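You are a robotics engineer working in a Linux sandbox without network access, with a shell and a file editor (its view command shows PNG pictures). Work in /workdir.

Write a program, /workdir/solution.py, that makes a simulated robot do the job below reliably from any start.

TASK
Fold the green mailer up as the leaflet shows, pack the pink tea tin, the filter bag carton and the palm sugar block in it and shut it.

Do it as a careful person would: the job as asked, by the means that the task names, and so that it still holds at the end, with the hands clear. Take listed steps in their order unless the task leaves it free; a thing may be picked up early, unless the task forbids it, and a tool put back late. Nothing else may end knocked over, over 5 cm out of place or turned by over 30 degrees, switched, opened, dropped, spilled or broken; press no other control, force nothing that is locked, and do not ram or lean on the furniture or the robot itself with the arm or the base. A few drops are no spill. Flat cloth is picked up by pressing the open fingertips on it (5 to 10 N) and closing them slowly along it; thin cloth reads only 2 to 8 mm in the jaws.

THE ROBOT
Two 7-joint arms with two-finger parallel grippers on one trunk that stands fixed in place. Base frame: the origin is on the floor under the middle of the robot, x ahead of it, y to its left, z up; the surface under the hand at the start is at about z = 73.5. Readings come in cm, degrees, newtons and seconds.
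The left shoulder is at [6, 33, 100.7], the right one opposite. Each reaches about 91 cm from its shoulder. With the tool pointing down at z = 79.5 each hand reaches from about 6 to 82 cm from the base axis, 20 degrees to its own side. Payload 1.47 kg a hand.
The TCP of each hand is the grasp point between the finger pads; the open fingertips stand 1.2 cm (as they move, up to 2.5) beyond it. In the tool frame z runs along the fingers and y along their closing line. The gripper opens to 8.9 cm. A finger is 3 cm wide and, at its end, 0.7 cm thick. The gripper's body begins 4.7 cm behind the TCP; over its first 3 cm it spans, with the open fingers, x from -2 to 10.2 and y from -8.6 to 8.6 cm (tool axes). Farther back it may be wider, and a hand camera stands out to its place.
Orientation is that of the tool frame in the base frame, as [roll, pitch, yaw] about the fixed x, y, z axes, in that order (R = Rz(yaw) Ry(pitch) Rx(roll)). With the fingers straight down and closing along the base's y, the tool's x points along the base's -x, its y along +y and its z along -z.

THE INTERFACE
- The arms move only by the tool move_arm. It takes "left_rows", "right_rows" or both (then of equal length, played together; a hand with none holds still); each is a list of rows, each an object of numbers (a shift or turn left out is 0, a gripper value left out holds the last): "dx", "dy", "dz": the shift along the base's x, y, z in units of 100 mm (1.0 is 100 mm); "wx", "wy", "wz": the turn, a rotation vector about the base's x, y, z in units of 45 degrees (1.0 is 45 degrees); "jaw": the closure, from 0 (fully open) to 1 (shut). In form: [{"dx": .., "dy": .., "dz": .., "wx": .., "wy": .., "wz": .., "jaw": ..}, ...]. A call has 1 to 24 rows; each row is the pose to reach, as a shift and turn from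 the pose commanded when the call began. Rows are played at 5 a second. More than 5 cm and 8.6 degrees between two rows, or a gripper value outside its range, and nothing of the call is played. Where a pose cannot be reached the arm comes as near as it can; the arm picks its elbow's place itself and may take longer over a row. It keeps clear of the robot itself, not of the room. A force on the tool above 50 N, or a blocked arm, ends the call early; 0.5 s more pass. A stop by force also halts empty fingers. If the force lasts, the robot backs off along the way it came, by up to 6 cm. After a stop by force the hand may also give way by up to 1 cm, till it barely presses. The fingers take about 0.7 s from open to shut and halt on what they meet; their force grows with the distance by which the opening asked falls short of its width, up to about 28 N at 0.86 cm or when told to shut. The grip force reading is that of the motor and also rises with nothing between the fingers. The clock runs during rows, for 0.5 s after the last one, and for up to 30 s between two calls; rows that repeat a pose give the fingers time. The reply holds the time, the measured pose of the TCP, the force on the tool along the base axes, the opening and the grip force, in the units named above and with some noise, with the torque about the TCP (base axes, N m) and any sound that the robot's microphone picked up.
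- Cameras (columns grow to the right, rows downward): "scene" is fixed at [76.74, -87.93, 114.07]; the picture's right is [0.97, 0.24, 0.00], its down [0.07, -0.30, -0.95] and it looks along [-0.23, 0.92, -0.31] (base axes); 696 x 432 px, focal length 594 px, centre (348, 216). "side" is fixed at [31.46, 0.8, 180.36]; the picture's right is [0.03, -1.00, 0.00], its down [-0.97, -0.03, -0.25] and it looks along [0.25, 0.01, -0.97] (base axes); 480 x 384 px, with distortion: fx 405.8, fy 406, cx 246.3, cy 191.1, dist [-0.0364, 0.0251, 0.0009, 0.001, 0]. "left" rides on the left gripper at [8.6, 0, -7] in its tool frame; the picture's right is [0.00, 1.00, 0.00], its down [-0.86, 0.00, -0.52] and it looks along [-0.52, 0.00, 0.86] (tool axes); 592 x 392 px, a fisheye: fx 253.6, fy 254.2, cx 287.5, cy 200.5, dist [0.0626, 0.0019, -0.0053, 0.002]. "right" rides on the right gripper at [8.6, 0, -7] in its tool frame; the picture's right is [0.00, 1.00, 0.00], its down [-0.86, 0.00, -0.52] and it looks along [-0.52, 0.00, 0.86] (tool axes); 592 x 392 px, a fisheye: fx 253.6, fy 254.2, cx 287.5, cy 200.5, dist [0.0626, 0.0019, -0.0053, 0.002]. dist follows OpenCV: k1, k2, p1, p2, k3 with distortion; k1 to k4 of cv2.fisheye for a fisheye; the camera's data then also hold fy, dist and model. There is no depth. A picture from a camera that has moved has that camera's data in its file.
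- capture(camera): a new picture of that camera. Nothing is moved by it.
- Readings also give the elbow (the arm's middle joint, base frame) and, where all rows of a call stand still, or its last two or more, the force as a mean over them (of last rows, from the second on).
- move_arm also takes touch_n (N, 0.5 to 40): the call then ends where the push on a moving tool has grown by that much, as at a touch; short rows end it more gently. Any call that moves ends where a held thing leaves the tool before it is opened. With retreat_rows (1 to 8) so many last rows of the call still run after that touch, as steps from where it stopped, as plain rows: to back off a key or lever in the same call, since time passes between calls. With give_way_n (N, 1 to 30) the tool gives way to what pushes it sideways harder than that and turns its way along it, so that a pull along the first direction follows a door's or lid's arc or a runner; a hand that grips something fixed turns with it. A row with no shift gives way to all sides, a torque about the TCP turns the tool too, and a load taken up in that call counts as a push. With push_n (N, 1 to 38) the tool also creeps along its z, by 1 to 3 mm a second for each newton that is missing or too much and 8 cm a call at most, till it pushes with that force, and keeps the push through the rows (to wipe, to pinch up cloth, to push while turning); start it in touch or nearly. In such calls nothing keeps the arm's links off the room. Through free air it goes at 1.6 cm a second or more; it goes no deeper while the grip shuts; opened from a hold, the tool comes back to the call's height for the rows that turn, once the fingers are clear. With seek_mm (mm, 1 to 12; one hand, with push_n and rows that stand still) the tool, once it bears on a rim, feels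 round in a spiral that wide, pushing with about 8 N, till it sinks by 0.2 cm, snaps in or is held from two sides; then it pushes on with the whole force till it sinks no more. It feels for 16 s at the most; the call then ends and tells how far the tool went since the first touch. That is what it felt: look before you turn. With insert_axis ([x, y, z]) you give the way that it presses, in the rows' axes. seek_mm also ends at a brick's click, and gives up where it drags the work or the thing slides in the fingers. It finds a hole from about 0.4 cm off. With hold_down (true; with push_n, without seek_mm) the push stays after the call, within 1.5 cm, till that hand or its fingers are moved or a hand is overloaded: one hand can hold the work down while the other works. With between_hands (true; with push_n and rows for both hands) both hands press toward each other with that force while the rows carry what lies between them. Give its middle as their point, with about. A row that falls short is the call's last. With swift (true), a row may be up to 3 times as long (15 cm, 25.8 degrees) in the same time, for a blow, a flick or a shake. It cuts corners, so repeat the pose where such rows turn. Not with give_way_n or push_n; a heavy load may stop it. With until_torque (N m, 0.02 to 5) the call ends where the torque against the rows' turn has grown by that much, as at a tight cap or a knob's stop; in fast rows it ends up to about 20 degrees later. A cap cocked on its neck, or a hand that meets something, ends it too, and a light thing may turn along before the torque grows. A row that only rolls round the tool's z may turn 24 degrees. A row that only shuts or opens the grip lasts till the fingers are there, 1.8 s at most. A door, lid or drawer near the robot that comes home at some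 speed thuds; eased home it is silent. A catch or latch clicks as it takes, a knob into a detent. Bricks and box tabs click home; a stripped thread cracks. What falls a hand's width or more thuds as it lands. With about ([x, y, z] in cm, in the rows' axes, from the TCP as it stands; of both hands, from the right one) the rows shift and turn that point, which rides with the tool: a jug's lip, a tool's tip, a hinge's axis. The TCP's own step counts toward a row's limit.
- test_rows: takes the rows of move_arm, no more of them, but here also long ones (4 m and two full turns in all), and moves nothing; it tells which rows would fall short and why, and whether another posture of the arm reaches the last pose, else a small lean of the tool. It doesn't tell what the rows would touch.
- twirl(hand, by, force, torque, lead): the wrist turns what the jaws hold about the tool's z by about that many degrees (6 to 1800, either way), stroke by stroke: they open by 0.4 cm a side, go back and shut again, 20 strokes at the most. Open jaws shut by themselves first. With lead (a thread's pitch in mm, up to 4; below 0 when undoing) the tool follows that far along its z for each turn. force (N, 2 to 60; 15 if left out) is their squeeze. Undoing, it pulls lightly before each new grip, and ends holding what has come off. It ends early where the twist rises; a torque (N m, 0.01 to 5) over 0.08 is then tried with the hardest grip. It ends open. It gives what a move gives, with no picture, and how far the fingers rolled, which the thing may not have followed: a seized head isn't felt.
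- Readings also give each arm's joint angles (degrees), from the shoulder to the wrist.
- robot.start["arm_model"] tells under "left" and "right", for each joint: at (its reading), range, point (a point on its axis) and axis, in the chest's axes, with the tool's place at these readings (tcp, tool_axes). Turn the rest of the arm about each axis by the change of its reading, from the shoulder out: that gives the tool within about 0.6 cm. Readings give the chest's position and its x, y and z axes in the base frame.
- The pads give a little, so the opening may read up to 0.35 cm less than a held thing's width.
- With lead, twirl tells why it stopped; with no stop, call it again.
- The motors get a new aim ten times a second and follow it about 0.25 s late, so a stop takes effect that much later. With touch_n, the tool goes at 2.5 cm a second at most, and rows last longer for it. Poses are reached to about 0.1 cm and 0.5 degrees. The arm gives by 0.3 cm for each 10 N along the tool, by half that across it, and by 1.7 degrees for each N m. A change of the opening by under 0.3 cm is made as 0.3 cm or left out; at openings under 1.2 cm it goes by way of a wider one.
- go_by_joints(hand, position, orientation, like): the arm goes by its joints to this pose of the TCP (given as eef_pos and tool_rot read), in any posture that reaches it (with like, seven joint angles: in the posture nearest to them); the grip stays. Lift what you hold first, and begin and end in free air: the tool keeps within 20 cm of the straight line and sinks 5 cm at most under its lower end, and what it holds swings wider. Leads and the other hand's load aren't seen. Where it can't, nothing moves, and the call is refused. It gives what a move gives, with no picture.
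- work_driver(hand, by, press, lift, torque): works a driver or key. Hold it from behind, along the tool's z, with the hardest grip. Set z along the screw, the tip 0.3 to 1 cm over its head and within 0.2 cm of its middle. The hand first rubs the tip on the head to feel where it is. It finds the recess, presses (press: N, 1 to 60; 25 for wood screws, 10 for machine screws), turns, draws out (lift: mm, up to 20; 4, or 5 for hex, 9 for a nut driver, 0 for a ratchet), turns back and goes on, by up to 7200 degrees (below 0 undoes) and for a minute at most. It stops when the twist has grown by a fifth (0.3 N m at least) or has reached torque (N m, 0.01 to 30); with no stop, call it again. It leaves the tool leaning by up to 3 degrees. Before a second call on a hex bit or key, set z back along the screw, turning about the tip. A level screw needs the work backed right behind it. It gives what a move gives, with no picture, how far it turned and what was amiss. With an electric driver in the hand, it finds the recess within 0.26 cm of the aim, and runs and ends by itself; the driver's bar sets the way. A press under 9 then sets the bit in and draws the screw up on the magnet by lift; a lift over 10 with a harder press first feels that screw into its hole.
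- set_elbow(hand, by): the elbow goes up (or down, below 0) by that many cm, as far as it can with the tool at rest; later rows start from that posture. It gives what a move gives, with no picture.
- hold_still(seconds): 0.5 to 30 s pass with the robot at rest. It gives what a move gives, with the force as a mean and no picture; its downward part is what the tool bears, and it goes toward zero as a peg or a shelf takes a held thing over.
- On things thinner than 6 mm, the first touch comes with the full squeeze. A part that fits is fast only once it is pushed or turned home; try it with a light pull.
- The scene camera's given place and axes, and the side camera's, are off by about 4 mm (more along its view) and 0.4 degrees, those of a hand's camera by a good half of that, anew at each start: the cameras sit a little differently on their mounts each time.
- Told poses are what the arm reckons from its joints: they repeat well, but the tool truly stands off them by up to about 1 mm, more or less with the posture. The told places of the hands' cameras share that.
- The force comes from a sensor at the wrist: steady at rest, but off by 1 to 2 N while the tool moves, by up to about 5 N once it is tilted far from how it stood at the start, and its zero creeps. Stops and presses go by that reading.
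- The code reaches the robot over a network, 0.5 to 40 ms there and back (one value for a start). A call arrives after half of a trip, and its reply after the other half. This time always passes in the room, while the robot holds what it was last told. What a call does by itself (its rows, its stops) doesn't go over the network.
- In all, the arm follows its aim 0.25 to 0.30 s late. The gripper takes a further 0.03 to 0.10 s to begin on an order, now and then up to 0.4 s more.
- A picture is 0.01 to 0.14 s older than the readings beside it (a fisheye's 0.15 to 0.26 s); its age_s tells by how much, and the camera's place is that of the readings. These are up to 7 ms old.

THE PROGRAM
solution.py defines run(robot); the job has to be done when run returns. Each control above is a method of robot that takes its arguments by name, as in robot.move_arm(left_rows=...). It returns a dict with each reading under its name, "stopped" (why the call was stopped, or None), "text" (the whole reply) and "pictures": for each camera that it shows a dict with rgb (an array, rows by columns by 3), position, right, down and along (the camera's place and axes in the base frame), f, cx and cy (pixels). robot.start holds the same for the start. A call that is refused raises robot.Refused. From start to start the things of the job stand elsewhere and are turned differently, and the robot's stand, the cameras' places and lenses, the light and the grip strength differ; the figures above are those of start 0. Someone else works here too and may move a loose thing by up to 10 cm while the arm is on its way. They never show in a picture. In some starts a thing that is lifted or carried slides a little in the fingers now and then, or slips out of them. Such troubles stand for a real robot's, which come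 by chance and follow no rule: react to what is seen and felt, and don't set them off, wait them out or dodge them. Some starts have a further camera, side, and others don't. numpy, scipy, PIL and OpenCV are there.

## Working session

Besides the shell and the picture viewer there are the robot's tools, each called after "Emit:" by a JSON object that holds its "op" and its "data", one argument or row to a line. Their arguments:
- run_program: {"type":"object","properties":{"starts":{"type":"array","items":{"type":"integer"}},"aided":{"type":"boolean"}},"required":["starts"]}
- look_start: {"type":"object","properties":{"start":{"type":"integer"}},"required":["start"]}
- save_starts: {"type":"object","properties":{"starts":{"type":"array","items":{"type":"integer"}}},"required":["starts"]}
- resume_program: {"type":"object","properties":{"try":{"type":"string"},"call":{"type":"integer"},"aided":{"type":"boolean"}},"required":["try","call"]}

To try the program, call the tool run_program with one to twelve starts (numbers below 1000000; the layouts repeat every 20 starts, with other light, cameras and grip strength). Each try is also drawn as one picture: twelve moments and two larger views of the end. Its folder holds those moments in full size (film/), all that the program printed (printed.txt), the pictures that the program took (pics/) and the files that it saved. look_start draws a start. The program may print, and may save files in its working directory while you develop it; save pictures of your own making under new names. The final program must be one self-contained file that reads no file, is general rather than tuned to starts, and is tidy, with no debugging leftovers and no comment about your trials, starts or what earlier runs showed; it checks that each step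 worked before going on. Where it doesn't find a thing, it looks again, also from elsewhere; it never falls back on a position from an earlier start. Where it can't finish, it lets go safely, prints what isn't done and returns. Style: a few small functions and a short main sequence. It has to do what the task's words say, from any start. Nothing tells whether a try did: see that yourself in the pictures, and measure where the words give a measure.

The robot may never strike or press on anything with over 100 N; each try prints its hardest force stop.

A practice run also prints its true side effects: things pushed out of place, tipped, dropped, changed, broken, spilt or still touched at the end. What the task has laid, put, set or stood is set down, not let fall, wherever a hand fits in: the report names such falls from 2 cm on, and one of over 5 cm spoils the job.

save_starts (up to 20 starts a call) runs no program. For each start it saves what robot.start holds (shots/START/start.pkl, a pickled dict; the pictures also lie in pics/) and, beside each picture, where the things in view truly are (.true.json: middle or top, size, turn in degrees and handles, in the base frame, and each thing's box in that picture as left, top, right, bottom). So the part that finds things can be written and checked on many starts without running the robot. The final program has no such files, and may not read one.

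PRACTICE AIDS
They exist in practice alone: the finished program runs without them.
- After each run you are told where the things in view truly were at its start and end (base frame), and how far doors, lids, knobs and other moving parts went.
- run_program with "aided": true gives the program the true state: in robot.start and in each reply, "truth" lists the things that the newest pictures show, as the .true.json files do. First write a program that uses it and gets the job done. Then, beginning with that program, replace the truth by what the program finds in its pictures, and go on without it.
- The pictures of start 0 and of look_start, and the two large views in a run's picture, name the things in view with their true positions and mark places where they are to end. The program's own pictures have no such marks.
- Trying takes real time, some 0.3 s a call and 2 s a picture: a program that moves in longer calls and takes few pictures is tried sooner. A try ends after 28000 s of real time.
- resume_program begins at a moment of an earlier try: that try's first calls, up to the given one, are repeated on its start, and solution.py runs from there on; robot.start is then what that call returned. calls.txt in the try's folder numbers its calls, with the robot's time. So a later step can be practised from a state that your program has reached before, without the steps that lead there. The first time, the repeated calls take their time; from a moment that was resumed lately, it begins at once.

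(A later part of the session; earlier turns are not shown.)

```bash
cd /workdir && cat src/a_geom.py src/b_see.py
```

```text
"""Folds a die-cut mailer, packs three goods in it and shuts it, with two arms and their hand cameras.

Lengths are in cm and angles in degrees. A frame is [x, y, yaw, z]. The mailer's frame lies under the middle of its
base, with u along the front wall and v toward the lid. A hand's pose is [u, v, z, heading, lean_u, lean_v, gap]:
the point between the fingertips, the side its camera is on, where the wrist leans to, and the opening of the jaws.
"""
import contextlib
import re

import cv2
import numpy as np
from scipy.spatial.transform import Rotation

HANDS = ('left', 'right')
TABLE = 73.5
OPEN = 8.9
CARD = 0.3
BOARD = 0.9
GOODS = {
    'palm sugar block': dict(size=(6, 4, 1.8), looks=dict(white=(5.25, 3.1, 0), wood=(6, 4, 1.8)),
                             across=1, off=0, slot=(-3.0, 0.3), home=(-5.55, 0.3)),
    'pink tea tin': dict(size=(7.5, 5, 2), looks=dict(white=(6.55, 3.85, 0), pink=(7.4, 4.9, 2)),
                         across=0, off=1.5, slot=(1.4, 1.8), home=(1.4, 3.1)),
    'filter bag carton': dict(size=(7, 4.8, 1.8), looks=dict(white=(7, 4.75, 1.8), bright=(7, 4.8, 0)),
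                              across=0, off=0, slot=(1.4, -2.3), home=(1.4, -2.3))}


# ---------------------------------------------------------------- geometry

def sin(angle):
    return np.sin(np.radians(angle))


def cos(angle):
    return np.cos(np.radians(angle))


def wrap(angle):
    return (angle + 180) % 360 - 180


def bearing(vector):
    return np.degrees(np.arctan2(vector[1], vector[0]))


def turned(points, angle):
    return np.asarray(points, float)[..., :2] @ [[cos(angle), sin(angle)], [-sin(angle), cos(angle)]]


def placed(points, frame):
    """Points of a frame, in the robot's base frame."""
    return np.c_[turned(points, frame[2]) + frame[:2], points[:, 2] + frame[3]]


def dense(corners, spacing=0.8):
    """Evenly spread points along a closed outline."""
    corners = np.array(corners, float)
    return np.vstack([np.linspace(a, b, int(np.linalg.norm(b - a) / spacing) + 1, endpoint=False)
                      for a, b in zip(corners, np.roll(corners, -1, 0))])


def outward(outline):
    """The outward normals of a closed outline, as long as the spacing of its points."""
    normal = turned(np.roll(outline, -1, 0) - np.roll(outline, 1, 0), 90) / 2
    return normal * np.sign((normal * outline).sum())


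def die_cut():
    """The panels of the flat mailer, parents first: name -> (parent, point on its crease, way out, outline, its normals)."""
    def both(half):
        return half + [(-u, v) for u, v in half[::-1]]
    panels = {
        'base': (None, (0, 0), 0, both([(9.3, -5.9), (9.3, 5.9)])),
        'front': ('base', (0, -5.9), -90, both([(0.6, -11.3), (1.3, -12.2), (9, -12.2), (9, -5.9)])),
        'back': ('base', (0, 5.9), 90, both([(9, 5.9), (9, 12.2)])),
        'lid': ('back', (0, 12.2), 90, both([(8.2, 12.2), (8.2, 23.67)])),
        'tuck': ('lid', (0, 23.67), 90, both([(7.7, 23.67), (7.7, 27.5), (7.1, 28.7), (6, 29.3)]))}
    ear = [(9, 6.1), (13.9, 6.1), (14.3, 6.6), (14.3, 10.4), (12, 11.75), (9, 12)]
    wing = [(8.2, 12.4), (9.5, 12.7), (11, 13.7), (12.5, 15.4), (13.6, 17.3), (13.6, 21), (8.2, 22.85)]
    for side, hand in zip((-1, 1), HANDS):
        for name, parent, outline in (
                ('front ear', 'front', [(u, -v) for u, v in ear]), ('back ear', 'back', ear), ('wing', 'lid', wing),
                ('outer', 'base', [(9.3, -5.9), (15.63, -5.9), (15.63, 5.9), (9.3, 5.9)]),
                ('top', f'{hand} outer', [(15.63, -5.5), (16.3, -5.5), (16.3, 5.5), (15.63, 5.5)]),
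                ('inner', f'{hand} top', [(16.3, -5.5), (22.4, -5.2), (22.4, 5.2), (16.3, 5.5)])):
            panels[f'{hand} {name}'] = (parent, (side * outline[0][0], 0), 90 - 90 * side, np.array(outline) * [side, 1])
    return {name: (*panel[:3], dense(panel[3]), outward(dense(panel[3]))) for name, panel in panels.items()}


PANELS = die_cut()


def mailer(state, eye):
    """The outline of each panel as the eye sees it, for a state that holds the frame and the folds."""
    frame = state['frame']
    faces, poses = [], {None: (Rotation.from_euler('z', frame[2], degrees=True).as_matrix(), np.r_[frame[:2], frame[3] + CARD / 2])}
    for name, (parent, crease, out, outline, rim) in PANELS.items():
        axes, origin = poses[parent]
        fold = cv2.Rodrigues(np.array([sin(out), -cos(out), 0]) * np.radians(state.get(name, 0)))[0]
        axes, origin = poses[name] = axes @ fold, origin + axes @ (np.eye(3) - fold)[:, :2] @ crease
        sight = (eye - origin) @ axes
        edge_shown = np.tanh(((sight[:2] - outline) * rim).sum(1))
        faces.append(origin + np.c_[outline, -edge_shown * np.tanh(sight[2]) * CARD / 2] @ axes.T)
    return faces


# ---------------------------------------------------------------- seeing

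def table_colour(picture):
    """The colour in which a camera shows the grey table."""
    rgb = cv2.GaussianBlur(picture['rgb'].astype(np.float32), (0, 0), 0.8) + 4
    tint = np.log(rgb[..., 1:2] / rgb[..., ::2])
    dull = (np.abs(tint - 0.05).max(-1) < 0.2) & (rgb[..., 1] > 50)
    return np.median(rgb[dull & (np.abs(tint - np.median(tint[dull], 0)).max(-1) < 0.06)], 0)


class View:
    """A hand camera's picture, as maps of how well each pixel fits a colour."""

    def __init__(self, hand, picture, table, fingers):
        self.hand = hand
        self.eye = np.array(picture['position'], float)
        self.axes = np.array([picture['right'], picture['down'], picture['along']], float)
        self.focal, self.centre = np.array([picture['f'], picture['fy']]), np.array([picture['cx'], picture['cy']])
        self.lens = np.r_[picture['dist'][::-1], 1]
        red, green, blue = np.moveaxis((cv2.GaussianBlur(picture['rgb'].astype(np.float32), (0, 0), 0.8) + 4) / table, -1, 0)
        over_red, over_blue = np.log(green / red), np.log(green / blue)
        rows, columns = (np.indices(red.shape) - self.centre[::-1, None, None]) / self.focal[0]
        hidden = (rows > 0.6) | (np.hypot(rows, columns) > 1.12)
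        hidden |= filled([cv2.convexHull(self.pixels(finger, np.zeros(6)).astype(np.float32)) for finger in fingers], red.shape) > 0
        self.green = np.where(hidden, np.nan, np.minimum(over_red / 0.37, over_blue / 0.24).clip(0, 1))
        cut_edge = cv2.morphologyEx((over_blue / 0.24).clip(0, 1) * (green > 0.15), cv2.MORPH_TOPHAT, np.ones((11, 11)))
        self.card = np.maximum(self.green, np.minimum(cut_edge, cv2.dilate(np.nan_to_num(self.green), np.ones((11, 11)))))
        self.card = np.where(hidden, np.nan, cv2.morphologyEx(np.nan_to_num(self.card), cv2.MORPH_CLOSE, np.ones((3, 3))))
        self.cover = np.nan_to_num(self.green - 0.45)
        tint = np.maximum(np.maximum(over_blue, 0) + np.maximum(-over_red, 0), over_red - 0.2)
        self.white = np.where(hidden, np.nan, (0.5 * np.log(np.minimum(green, blue)) - 2 * tint).clip(-2, 1))
        self.bright = np.where(hidden, np.nan, np.log(green).clip(-2, 2))
        self.pink = np.minimum(-over_red / 0.6, -over_blue / 0.25).clip(0, 1)
        self.wood = np.minimum(-over_red / 0.2, (over_blue + 0.3 * over_red) / 0.15).clip(0, 1)
        self.grey = np.minimum((green - 0.2) / 0.3, (0.25 - np.hypot(over_red, over_blue)) / 0.2).clip(0, 1)

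    def pixels(self, points, mount):
        """Where points appear; mount is the shift and turn by which the camera sits off its told place."""
        ray = (points - self.eye) @ self.axes.T - mount[:3]
        ray = ray + np.cross(np.radians(mount[3:]), ray)
        aside = np.hypot(ray[..., 0], ray[..., 1]) + 1e-9
        angle = np.minimum(np.arctan2(aside, ray[..., 2]), 1.5)
        return self.centre + self.focal * ray[..., :2] * (angle * np.polyval(self.lens, angle ** 2) / aside)[..., None]


def sample(image, pixels, outside=0.0):
    return cv2.remap(image, pixels.astype(np.float32), None, cv2.INTER_LINEAR, borderValue=outside)


def filled(outlines, shape, fine=1):
    """The share of each pixel that lies within any of the outlines."""
    mask = np.zeros(np.multiply(shape, fine), np.uint8)
    for outline in outlines:
        cv2.fillPoly(mask, [np.round(((outline + 0.5) * fine - 0.5) * 16).astype(np.int32)], 255, shift=4)
    return cv2.resize(mask, shape[::-1], interpolation=cv2.INTER_AREA) / np.float32(255)


def plan_grid(centre, reach, cell, z):
    steps = np.arange(-reach, reach + cell / 2, cell)
    return np.dstack([*np.meshgrid(centre[0] + steps, centre[1] + steps), np.full((len(steps),) * 2, z)])


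def rough_frame(views, state, reach, yaws):
    """The frame within reach of the given one in which the mailer covers the most green."""
    frame, cell, half, found = state['frame'], 0.5, 50, []
    plans = [sample(view.cover, view.pixels(plan_grid(frame, half + reach, cell, frame[3]), state[view.hand]))
             for view in views]
    for yaw in frame[2] + np.array(yaws):
        score = 0
        for view, plan in zip(views, plans):
            shadows = [view.eye[:2] + (face - view.eye)[:, :2] * (view.eye[2] - frame[3]) / np.maximum(view.eye[2] - face[:, 2:], 1)
                       for face in mailer({**state, 'frame': [*frame[:2], yaw, frame[3]]}, view.eye)]
            score = score + cv2.matchTemplate(plan, filled([(s - frame[:2] + half) / cell for s in shadows], (201, 201)), cv2.TM_CCORR)
        _, best, _, at = cv2.minMaxLoc(score)
        found.append((best, *(frame[:2] + np.array(at) * cell - reach), yaw, frame[3]))
    return np.array(max(found)[1:])


def coverage(views, state):
    """How well the mailer's silhouette covers the green and spares the rest."""
    return sum((view.cover * filled([view.pixels(face, state[view.hand]) for face in mailer(state, view.eye)], view.cover.shape)).sum()
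               for view in views)


def outline_edges(image, outlines, reach):
    """For the visible points of the silhouette: their index, outward normal, weight, and how far out the colour ends (or nan)."""
    pixels, normal = np.vstack(outlines), np.vstack([outward(outline) for outline in outlines])
    spacing = np.linalg.norm(normal, axis=1) + 1e-9
    normal = normal / spacing[:, None]
    across = sample(filled(outlines, image.shape, 4) + 0 * image, pixels[:, None] + normal[:, None] * np.arange(-2.5, 3)[:, None], np.nan)
    drawn = across.sum(1) - 3
    index = np.flatnonzero((across[:, 0] - across[:, -1] > 0.9) & (drawn < 1))
    steps = np.arange(-reach - 2, reach + 2.1, 0.25)
    profile = sample(image, pixels[:, None] + normal[:, None] * steps[:, None], np.nan)[index]
    drop = np.nan_to_num(np.minimum(profile[:, :-16], profile[:, 4:-12]) - np.maximum(profile[:, 12:-4], profile[:, 16:]))
    slope = np.nan_to_num(profile[:, 5:-11] - profile[:, 11:-5]) * (drop > 0.25) * (1 - 0.3 * np.abs(steps[8:-8]) / reach)
    offset = np.where(slope.max(1) > 0.15, steps[8:-8][slope.argmax(1)] - drawn[index], np.nan)
    return index, normal[index], np.minimum(spacing[index] / 5, 1), offset


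def fit(views, colour, shape, state, spread, reaches=(14, 10, 7, 5, 3, 3, 3)):
    """Refines those entries of the state (frame, folds, camera mounts) whose spread is given, so that the shape meets the edges of the colour.

    Returns the new state and the share of the silhouette at which an edge is seen.
    """
    cuts = np.cumsum([np.size(s) for s in spread.values()])

    def changed(x):
        return {**state, **{key: state.get(key, 0) + (part * s).reshape(np.shape(s))
                            for (key, s), part in zip(spread.items(), np.split(x, cuts))}}

    def outlines(view, now):
        faces = shape(now, view.eye)
        return np.split(view.pixels(np.vstack(faces), now[view.hand]), np.cumsum([len(f) for f in faces])[:-1])

    x, unit = np.zeros(cuts[-1]), np.eye(cuts[-1])
    for reach in reaches:
        matrix, pull, hits, total = unit.copy(), -x, 0, 5
        for view in views:
            drawn = outlines(view, changed(x))
            index, normal, weight, offset = outline_edges(getattr(view, colour), drawn, reach)
            slopes = np.array([((np.vstack(outlines(view, changed(x + 0.01 * e))) - np.vstack(drawn))[index] * normal).sum(1) / 0.01 for e in unit])
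            weighted = slopes * np.nan_to_num(0.3 * weight / (1 + (3 * offset / reach) ** 2))
            matrix, pull = matrix + weighted @ slopes.T, pull + weighted @ np.nan_to_num(offset)
            hits, total = hits + weight @ (np.abs(offset) < 2.5), total + weight.sum()
        x = x + np.linalg.solve(matrix, pull)
    return changed(x), hits / total


def blobs(mask, grid, least):
    """The patches of at least that area in a plan, as (area, corners of the convex hull), largest first."""
    contours, _ = cv2.findContours(mask.astype(np.uint8), cv2.RETR_LIST, cv2.CHAIN_APPROX_SIMPLE)
    hulls = [grid[hull[:, 0, 1], hull[:, 0, 0], :2].astype(np.float32) for hull in map(cv2.convexHull, contours)]
    return sorted([(cv2.contourArea(hull), hull) for hull in hulls if cv2.contourArea(hull) >= least], key=lambda blob: -blob[0])


def map_table(views, state):
    """The x of the table's near edge and of the leaflet, the y at which the board ends, the board's middle and a free spot near it."""
    frame = state['frame']
    grid = plan_grid((60, 5), 55, 0.5, frame[3])
    x, y = grid[..., 0], grid[..., 1]
    plans = {name: np.max([cv2.blur(np.nan_to_num(sample(getattr(view, name), view.pixels(grid, state[view.hand]))), (3, 3)) for view in views], 0) > 0.6
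             for name in ('grey', 'green', 'wood')}
    bare = ((plans['grey'] | plans['green'] | plans['wood'])[np.abs(y[:, 0] - 10) < 35].mean(0) < 0.6) & (x[0] < frame[0])
    near = x[0, bare].max(initial=15)
    blank = filled([(face[:, :2] - grid[0, 0, :2]) / 0.5 for face in mailer(state, views[0].eye)], x.shape)
    pictures = blobs(plans['green'] & (cv2.dilate(blank, np.ones((9, 9))) == 0) & (x > frame[0]) & (y > -15), grid, 8)
    boards = blobs(plans['wood'] & (x > near) & (np.abs(y) < 45), grid, 80)
    if boards:
        far, board = min([hull[:, 0].min() - 3 for _, hull in pictures], default=110), boards[0][1]
        free = (plans['grey'] | plans['green']) & (filled([(board - grid[0, 0, :2]) / 0.5], x.shape) == 0) & (x < far) & (y < 0) & (y > -49)
        merit = cv2.distanceTransform(np.uint8(free), cv2.DIST_L2, 5).clip(0, 18) - 0.2 * np.hypot(x - 50, y + 20) - 20 * (x > 65)
        return dict(near=near, far=far, board=board[:, 1].max(), middle=np.array(cv2.minAreaRect(board)[0]), spare=grid[merit == merit.max()][0, :2])


def match_good(view, mounts, good, colour, around, reach):
    """How well a good is matched by one of its colours, within reach of a frame and at that frame's height; and where."""
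    (*sides, depth), height, cell, found = good['looks'][colour], good['size'][2], 0.2, []
    pixels = view.pixels(plan_grid(around, reach + 5, cell, around[3] + height), mounts[view.hand])
    plan, pink = np.nan_to_num(sample(getattr(view, colour), pixels)), sample(view.pink, pixels)
    for yaw in range(0, 180, 6):
        outside = (np.abs(turned(plan_grid((0, 0), 5, cell, 0), -yaw)) - np.divide(sides, 2)).max(-1)
        inside, rim, band = (np.float32(zone / zone.sum()) for zone in (outside < 0, np.abs(outside - 0.25) < 0.25, np.abs(outside) < 0.6))
        mean, square = (cv2.matchTemplate(image, (inside + rim) / 2, cv2.TM_CCORR) for image in (plan, plan ** 2))
        score = cv2.matchTemplate(plan, (inside - rim) / 2, cv2.TM_CCORR) / np.sqrt(square - mean ** 2 + 0.01)
        edged_pink = (6 * cv2.matchTemplate(pink, band, cv2.TM_CCORR) - 1).clip(0, 1)
        _, best, _, at = cv2.minMaxLoc(score - np.abs(edged_pink - ('pink' in good['looks'])) / 2)
        found.append((best, *(around[:2] + np.array(at) * cell - reach), yaw, around[3]))
    outline = dense(np.array([(1, 1), (-1, 1), (-1, -1), (1, -1)]) * sides / 2, 0.3)
    faces = [np.c_[outline, np.full(len(outline), z)] for z in {height, height - depth}]
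    now, share = fit([view], colour, lambda now, eye: [placed(face, now['frame']) for face in faces],
                     {**mounts, 'frame': np.array(max(found)[1:])}, {'frame': np.array([1, 1, 10, 0.3])}, reaches=(6, 4, 3, 3))
    return max(found)[0] + share, np.r_[now['frame'][:3], around[3]]


def find_good(view, mounts, good, around, reach, heights=(0, BOARD), least=1.42):
    """The frame of a good that lies within reach of a point, at one of the heights over the table, or None."""
    for colour in good['looks']:
        score, frame = max((match_good(view, mounts, good, colour, np.r_[around[:2], 0, TABLE + z], reach) for z in heights), key=lambda match: match[0])
        if score > least:
            return frame
```

```bash
cd /workdir && cat src/c_arms.py src/d_cage.py
```

```text
# ---------------------------------------------------------------- moving

class Trouble(Exception):
    """A step cannot go on as planned."""


def closure(gap):
    """The jaw value for an opening, from the gripper's linkage."""
    jaws = np.linspace(1, 0, 51)
    return float(np.interp(gap, 1.8 + 7.093 * np.cos(0.85 * jaws) - 8.408 * np.sin(0.85 * jaws), jaws)) if gap > 0 else 1.0


def tip_reach(gap):
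    """How far the fingertips stand beyond the TCP."""
    angle = 0.85 * closure(gap)
    return 1.2 + 3.5465 * np.sin(angle) + 4.2039 * (np.cos(angle) - 1)


def leaning(lean):
    return Rotation.from_rotvec([-lean[1], lean[0], 0], degrees=True)


def tcp_of(pose):
    turn = leaning(pose[4:6]) * Rotation.from_euler('xz', [180, pose[3]], degrees=True)
    return pose[:3] - turn.apply([0, 0, tip_reach(pose[6])]), turn


def pose_of(tcp, turn, gap):
    up = -turn.apply([0, 0, 1])
    lean = turned([np.degrees(np.arccos(min(up[2], 1))), 0], bearing(up))
    return np.r_[tcp - up * tip_reach(gap), bearing((leaning(lean).inv() * turn).apply([1, 0, 0])), lean, gap]


def to_base(pose, frame):
    return np.r_[turned(pose[:2], frame[2]) + frame[:2], pose[2] + frame[3], pose[3] + frame[2], turned(pose[4:6], frame[2]), pose[6]]


def to_frame(pose, frame):
    return np.r_[turned(pose[:2] - frame[:2], -frame[2]), pose[2] - frame[3], pose[3] - frame[2], turned(pose[4:6], -frame[2]), pose[6]]


def but(pose, **changes):
    """The pose with entries set (z=..) or shifted (dz=..)."""
    pose, names = np.array(pose, float), ['u', 'v', 'z', 'heading', 'lean_u', 'lean_v', 'gap']
    for name, value in changes.items():
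        if name in names:
            pose[names.index(name)] = value
        else:
            pose[names.index(name[1:])] += value
    return pose


def swung(pose, turn, about):
    """The pose turned about a point by a rotation vector."""
    tcp, axes = tcp_of(np.array(pose, float))
    swing = Rotation.from_rotvec(turn, degrees=True)
    return pose_of(swing.apply(tcp - about) + about, swing * axes, pose[6])


def sided(hand, pose):
    """A pose written for the mailer's right side, on that hand's own side."""
    pose = np.array(pose, float)
    return pose if hand == 'right' else pose * [-1, 1, 1, -1, -1, 1, 1] + [0, 0, 0, 180, 0, 0, 0]


def other(hand):
    return HANDS[hand == 'left']


class Arms:
    """Moves the hands through poses that are given in the current frame."""

    def __init__(self, robot, frame):
        self.robot, self.frame, self.reply, self.heard = robot, frame, robot.start, ''
        self.shoulder = {hand: np.array(robot.start['chest position'][:2]) + [6, y] for hand, y in zip(HANDS, (33, -33))}
        self.gap = {hand: self.reply[hand + '_opening'] for hand in HANDS}
        self.aims, self.gripped, self.greys = {}, {}, {}
        self.sync(*HANDS)

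    def call(self, name, **arguments):
        try:
            self.reply = {**self.reply, 'stopped': None, **getattr(self.robot, name)(**arguments)}
        except self.robot.Refused as refusal:
            raise Trouble(f'the robot refused a call: {refusal}')
        self.heard += self.reply['text']
        return self.reply

    def sync(self, *hands):
        """Takes the measured poses as those that further moves start from."""
        for hand in hands:
            self.aims[hand] = self.measured(hand)

    def measured(self, hand):
        turn = Rotation.from_euler('xyz', self.reply[hand + '_tool_rot'], degrees=True)
        pose = pose_of(np.array(self.reply[hand + '_eef_pos']), turn, self.gap[hand])
        roll = self.reply[hand + '_joint angles'][6] * (1 if hand == 'left' else -1)
        near = bearing(pose[:2] - self.shoulder[hand]) + roll
        return but(pose, heading=near + wrap(pose[3] - near))

    def at(self, hand):
        return to_frame(self.measured(hand), self.frame)

    def aim(self, hand):
        return to_frame(self.aims[hand], self.frame)

    def within(self, frame, pose):
        """A pose of another frame, in the current one."""
        return to_frame(to_base(pose, frame), self.frame)

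    def force(self, hand):
        force = self.reply[hand + '_force']
        return np.r_[turned(force, -self.frame[2]), force[2]]

    def waypoints(self, hand, path):
        """The path in the base frame, turning the way round in which the wrist stays within its range."""
        points = [self.aims[hand]]
        for pose in path:
            pose = to_base(np.array(pose, float), self.frame)
            near = points[-1][3] if abs(wrap(pose[3] - points[-1][3])) < 25 else bearing(pose[:2] - self.shoulder[hand])
            points.append(but(pose, heading=near + wrap(pose[3] - near)))
        return points

    def rows(self, hand, poses):
        start, start_turn = tcp_of(self.aims[hand])
        rows = []
        for pose in poses:
            tcp, turn = tcp_of(pose)
            values = np.r_[(tcp - start) / 10, (turn * start_turn.inv()).as_rotvec(degrees=True) / 45]
            rows.append(dict(zip(('dx', 'dy', 'dz', 'wx', 'wy', 'wz'), values.tolist())))
            if pose[6] != self.gripped.get(hand):
                rows[-1]['jaw'], self.gripped[hand] = closure(pose[6]), None
        self.aims[hand], self.gap[hand] = poses[-1], poses[-1][6]
        return rows

    def move(self, paths, step=4.0, turn=8.0, **options):
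        """Plays a path for each given hand, in step. Returns False if a touch ends it; other stops are trouble."""
        points = {hand: self.waypoints(hand, path) for hand, path in paths.items()}
        poses = {hand: [] for hand in paths}
        for i in range(1, max(map(len, points.values()))):
            legs = {hand: (p[min(i, len(p)) - 1], p[min(i, len(p) - 1)]) for hand, p in points.items()}
            count = max(max(np.linalg.norm((b - a)[:3]) / step, np.linalg.norm((b - a)[3:6]) / turn, abs(b - a)[6] / 2.3, 1) for a, b in legs.values())
            for hand, (a, b) in legs.items():
                poses[hand].extend(np.linspace(a, b, int(np.ceil(count - 1e-6)) + 1)[1:])
        for first in range(0, len(poses[hand]), 24):
            reply = self.call('move_arm', **{hand + '_rows': self.rows(hand, poses[hand][first:first + 24]) for hand in paths}, **options)
            stop = reply['stopped'] or ''.join(re.findall('out of reach.*', reply['text']))
            if stop:
                row = first + int((re.findall(r'row (\d+)', stop) + [1])[0]) - 1
                self.gap.update({hand: poses[hand][row][6] for hand in paths})
            if stop or 'push_n' in options:
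                self.sync(*paths)
            if 'left the tool' in stop:
                return self.move({hand: [to_frame(pose, self.frame) for pose in poses[hand][row:]] for hand in paths}, step, turn, **options)
            if reply['stopped'] and 'touch_n' in options:
                return False
            if stop:
                raise Trouble(f'a move fell short: {stop}')
        return True

    def go(self, hand, *path, **options):
        return self.move({hand: path}, **options)

    def wait(self, seconds):
        self.call('hold_still', seconds=seconds)

    def grip(self, hand):
        """Shuts the jaws with the arm at rest; returns the width of what they hold."""
        self.call('move_arm', **{hand + '_rows': [{'jaw': 1}] * 2})
        self.gap[hand] = self.gripped[hand] = self.reply[hand + '_opening']
        self.aims[hand] = but(pose_of(*tcp_of(self.aims[hand]), self.gap[hand]), heading=self.aims[hand][3])
        return self.gap[hand]

    def reachable(self, hand, pose):
        """The pose, drawn toward the shoulder as far as the arm's length asks."""
        pose = to_base(np.array(pose, float), self.frame)
        wrist = pose[:2] + 27 * sin(pose[4:6]) - self.shoulder[hand]
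        pose[:2] -= wrist * max(1 - np.sqrt(70 ** 2 - (pose[2] - self.frame[3]) ** 2) / np.linalg.norm(wrist), 0)
        return to_frame(pose, self.frame)

    def rise(self, *hands, z=28):
        """Lifts the hands, at first straight up."""
        self.sync(*hands)
        paths = {hand: [self.reachable(hand, but(self.at(hand), z=height)) for height in (max(self.at(hand)[2], 8), z)]
                 for hand in hands if self.at(hand)[2] < z - 1}
        if paths:
            self.move(paths)

    def enter(self, hand, u, v, heading, z=28):
        """Brings the raised hand upright over a place, with the arm in its plain elbow-up posture."""
        pose = to_base(self.reachable(hand, [u, v, z, heading, 0, 0, self.gap[hand]]), self.frame)
        tcp, turn = tcp_of(pose)
        sign, out = -1 if hand == 'left' else 1, bearing(pose[:2] - self.shoulder[hand])
        self.call('go_by_joints', hand=hand, position=tcp.tolist(), orientation=turn.as_euler('xyz', degrees=True).tolist(),
                  like=[sign * out, 0, 0, 110, 0, 75, float(-sign * wrap(pose[3] - out))])
        self.sync(hand)

    def hold(self, hand, pose, force):
        """Presses down at a pose and keeps the press while the other hand works."""
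        self.go(hand, but(pose, dz=3), but(pose, dz=0.5))
        self.go(hand, *[self.aim(hand)] * 3, push_n=force, hold_down=True, insert_axis=[0, 0, -1])

    def unhold(self, hand):
        self.sync(hand)
        self.go(hand, but(self.at(hand), dz=2), step=1)

    def view(self, hand):
        picture = self.call('capture', camera=hand)['pictures'][hand]
        if hand not in self.greys:
            self.greys[hand] = table_colour(picture)
        (tcp, turn), gap = tcp_of(self.measured(hand)), self.reply[hand + '_opening']
        finger = np.array([(x, gap / 2 + y, tip_reach(gap) + z) for x in (-1.8, 1.8) for y, z in ((-0.2, 0.2), (0.9, 0.2), (-0.7, -6), (4.5, -6))])
        return View(hand, picture, self.greys[hand], [tcp + turn.apply(finger * [1, side, 1]) for side in (-1, 1)])


class Job(Arms):
    """The arms, with what is known of the cameras, the table and the mailer."""

    def __init__(self, robot):
        super().__init__(robot, np.array([50, 15, 0, TABLE]))
        self.mounts = {hand: np.zeros(6) for hand in HANDS}
        self.play = {hand: np.full(6, 0.25) for hand in HANDS}
        self.folds, self.latched, self.seen, self.room = {}, {}, {}, {}
        self.views, self.unsure, self.carried = [], (), 0

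    def state(self, **changes):
        return {**self.mounts, **self.folds, **self.latched, 'frame': self.frame, **changes}

    def guess_fold(self, name, state):
        self.folds[name] = max(range(0, 94, 3), key=lambda angle: coverage(self.views, {**state, name: angle}))

    def locate(self, *hands, unsure=(), anywhere=False, held=False):
        """Finds the mailer in new pictures and measures its folds; returns how far it was from where it was thought to be."""
        self.views = views = [self.view(hand) for hand in hands]
        for name in unsure:
            self.guess_fold(name, self.state())
        spread = {'frame': np.array([0.2, 0.2, 1, 0] if held else [1, 1, 3, 0]), **self.play,
                  **{name: 5 if 'ear' in name else 2 for name in self.folds if name not in self.latched}}
        seen, share = fit(views, 'card', mailer, self.state(), spread)
        if not held:
            turn = 96 if self.folds else 176
            rough = rough_frame(views, self.state(), *((36, range(-turn, turn + 1, 8)) if anywhere else (12, range(-30, 31, 6))))
            rival, rival_share = fit(views, 'card', mailer, self.state(frame=rough), spread)
            if coverage(views, rival) > coverage(views, seen) + 0.02 * abs(coverage(views, seen)):
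                seen, share = rival, rival_share
        for name in unsure:
            self.guess_fold(name, seen)
            seen, share = fit(views, 'card', mailer, self.state(frame=seen['frame']), {**spread, name: 6})
            self.folds[name] = seen[name]
        self.share = share
        if share < 0.5:
            raise Trouble('the mailer is not seen')
        shift = seen['frame'] - self.frame
        self.frame, self.seen = np.r_[seen['frame'][:2], wrap(seen['frame'][2]), seen['frame'][3]], seen
        return np.linalg.norm(shift[:2]) + abs(wrap(shift[2])) / 4

    def confirm(self, *hands):
        """A last look before touching."""
        if self.locate(*hands) > 2:
            raise Trouble('the mailer has been moved')


# ---------------------------------------------------------------- lining up the flat blank

FLAT = np.c_[np.vstack([panel[3] for panel in PANELS.values()]), np.zeros(sum(len(panel[3]) for panel in PANELS.values()))]
MIDDLE = np.array([0, 6.5])
CAGES = [np.array(pair) * [side, 1] for side in (-1, 1) for pair in ([(14.3, 5.9), (-14.3, -5.9)], [(8.2, 22.85), (-14.3, -5.9)])]


def clear_spot(room, middle, yaw, z):
    """The frame of the flat blank with its middle as near the given point as the board and the leaflet allow."""
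    spread = turned(FLAT[:, :2] - MIDDLE, yaw)
    x = min(max(middle[0], 19 - spread[:, 0].min()), room['far'] - 1.5 - spread[:, 0].max())
    y = max(middle[1], room['board'] + 2 - spread[:, 1].min())
    return np.r_[[x, y] - turned(MIDDLE, yaw), yaw, z]


def can_cage(arms, corners, frame):
    """Whether the left and the right hand reach these corners without crossing."""
    tips = turned(corners + np.sign(corners) * 1.2, frame[2]) + frame[:2]
    lines = [np.linspace(arms.shoulder[hand], tip, 12) for hand, tip in zip(HANDS, tips)]
    return all(24 < np.linalg.norm(line[-1] - line[0]) < 69 for line in lines) and np.linalg.norm(lines[0][:, None] - lines[1], axis=2).min() > 18


def plan_stroke(arms, room, goal):
    """The corners for the two hands and the frames to push the blank through that bring it nearest to the goal."""
    frame, plans = arms.frame, []
    start, end = (f[:2] + turned(MIDDLE, f[2]) for f in (frame, goal))
    turn = wrap(goal[2] - frame[2])
    shares = np.linspace(0, 1, int(abs(turn) / 4 + np.linalg.norm(end - start) / 2) + 2)
    for nearer in (0, 3, 6):
        spots = [clear_spot(room, start + (end - start) * k - [nearer * sin(180 * k), 0], frame[2] + turn * k, frame[3]) for k in shares]
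        way = [spot for spot in [frame, np.r_[frame[0], spots[0][1:]], *spots] if abs(spot[2] - frame[2]) < 100]
        for corners in CAGES + [pair[::-1] for pair in CAGES]:
            frames = way[:([can_cage(arms, corners, spot) for spot in way] + [False]).index(False)]
            if len(frames) > 3:
                overhang = max(room['near'] + 1 - (turned(corners, f[2])[:, 0].min() + f[0]) for f in frames)
                left_over = abs(wrap(goal[2] - frames[-1][2])) + 2 * np.linalg.norm(goal[:2] - frames[-1][:2])
                plans.append((left_over + max(overhang, 0) + nearer / 10, corners, frames))
    if not plans:
        raise Trouble('the hands cannot reach two corners of the blank')
    return min(plans, key=lambda plan: plan[0])[1:]


def overview(job, shift=0, unsure=()):
    """Parks the hands high on their own sides of the table, with the cameras looking inward, and finds the mailer."""
    job.rise(*HANDS)
    for hand, y, heading in zip(HANDS, (34, -20), (90, -90)):
        pose = to_frame(np.array([50 + shift, y + shift, 0, heading, 0, 0, 0]), job.frame)
        job.enter(hand, *pose[[0, 1, 3]], z=38)
    job.locate(*HANDS, unsure=unsure, anywhere=True)


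def survey(job):
    """Finds the blank, the table's edge, the leaflet and the board."""
    if not job.views:
        overview(job)
    job.room = map_table(job.views, job.state())
    if not job.room:
        raise Trouble('the order board is not seen')


def push_blank(job, corners, frames):
    """Sets a closed gripper into each of two opposite inner corners of the blank and steers it through the frames."""
    snug, loose, midway = {}, {}, frames[len(frames) // 2]
    for hand, corner, aside in zip(HANDS, corners, (55, -55)):
        heading = 90 * round((bearing(turned(corner, midway[2]) + midway[:2] - job.shoulder[hand]) + aside - midway[2]) / 90)
        tip = corner + np.sign(corner) * ((1.75, 0.85) if heading % 180 == 0 else (0.85, 1.75))
        snug[hand], loose[hand] = (np.r_[tip + np.sign(corner) * room, 0.1, heading, 0, 0, 0] for room in (0, 0.8))
        job.enter(hand, *loose[hand][[0, 1, 3]], z=22)
    job.move({hand: [but(loose[hand], z=10), but(loose[hand], z=3)] for hand in HANDS})
    job.confirm(*HANDS)
    job.move({hand: [but(loose[hand], z=1), loose[hand], loose[hand], snug[hand]] for hand in HANDS}, step=1)
    job.move({hand: [job.within(frame, snug[hand]) for frame in frames[1:]] for hand in HANDS}, step=1.5)
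    job.frame = frames[-1]
    job.move({hand: [snug[hand], but((snug[hand] + loose[hand]) / 2, z=1), but(loose[hand], z=3)] for hand in HANDS}, step=1)


def is_at(job, goal):
    return abs(job.frame[0] - goal[0]) < 1.6 and abs(job.frame[1] - goal[1]) < 2.5 and abs(wrap(job.frame[2] - goal[2])) < 6


def wall_place(job):
    """Where the front and back walls are raised: lid to the left, the near flap on the table."""
    return np.array([max(min(52, job.room['far'] - 25), job.room['near'] + 21), max(job.room['board'] + 18, 10), 0, job.frame[3]])


def line_up(job):
    for _ in range(6):
        if is_at(job, wall_place(job)):
            return
        push_blank(job, *plan_stroke(job, job.room, wall_place(job)))
        overview(job)
    raise Trouble('the blank does not line up')


def calibrate(job):
    """Learns how each camera sits on its hand, from views of the flat blank with the hands turned three ways."""
    line_up(job)
    job.enter('left', -3, 22, 90)
    job.enter('right', -3, -14, -90)
    views, poses = [], {hand: job.aim(hand) for hand in HANDS}
    for turn in (-100, -50, 0, 40):
        job.move({hand: [but(poses[hand], dheading=turn * sign, z=22, gap=OPEN)] * 2 for hand, sign in zip(HANDS, (1, -1))})
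        views += [job.view(hand) for hand in HANDS]
    seen, share = fit(views, 'card', mailer, job.state(), {'frame': np.array([1, 1, 3, 0]), **job.play})
    job.share = share
    if share < 0.7:
        raise Trouble('the views of the blank do not agree')
    job.frame, job.mounts, job.play = seen['frame'], {hand: seen[hand] for hand in HANDS}, {}
```

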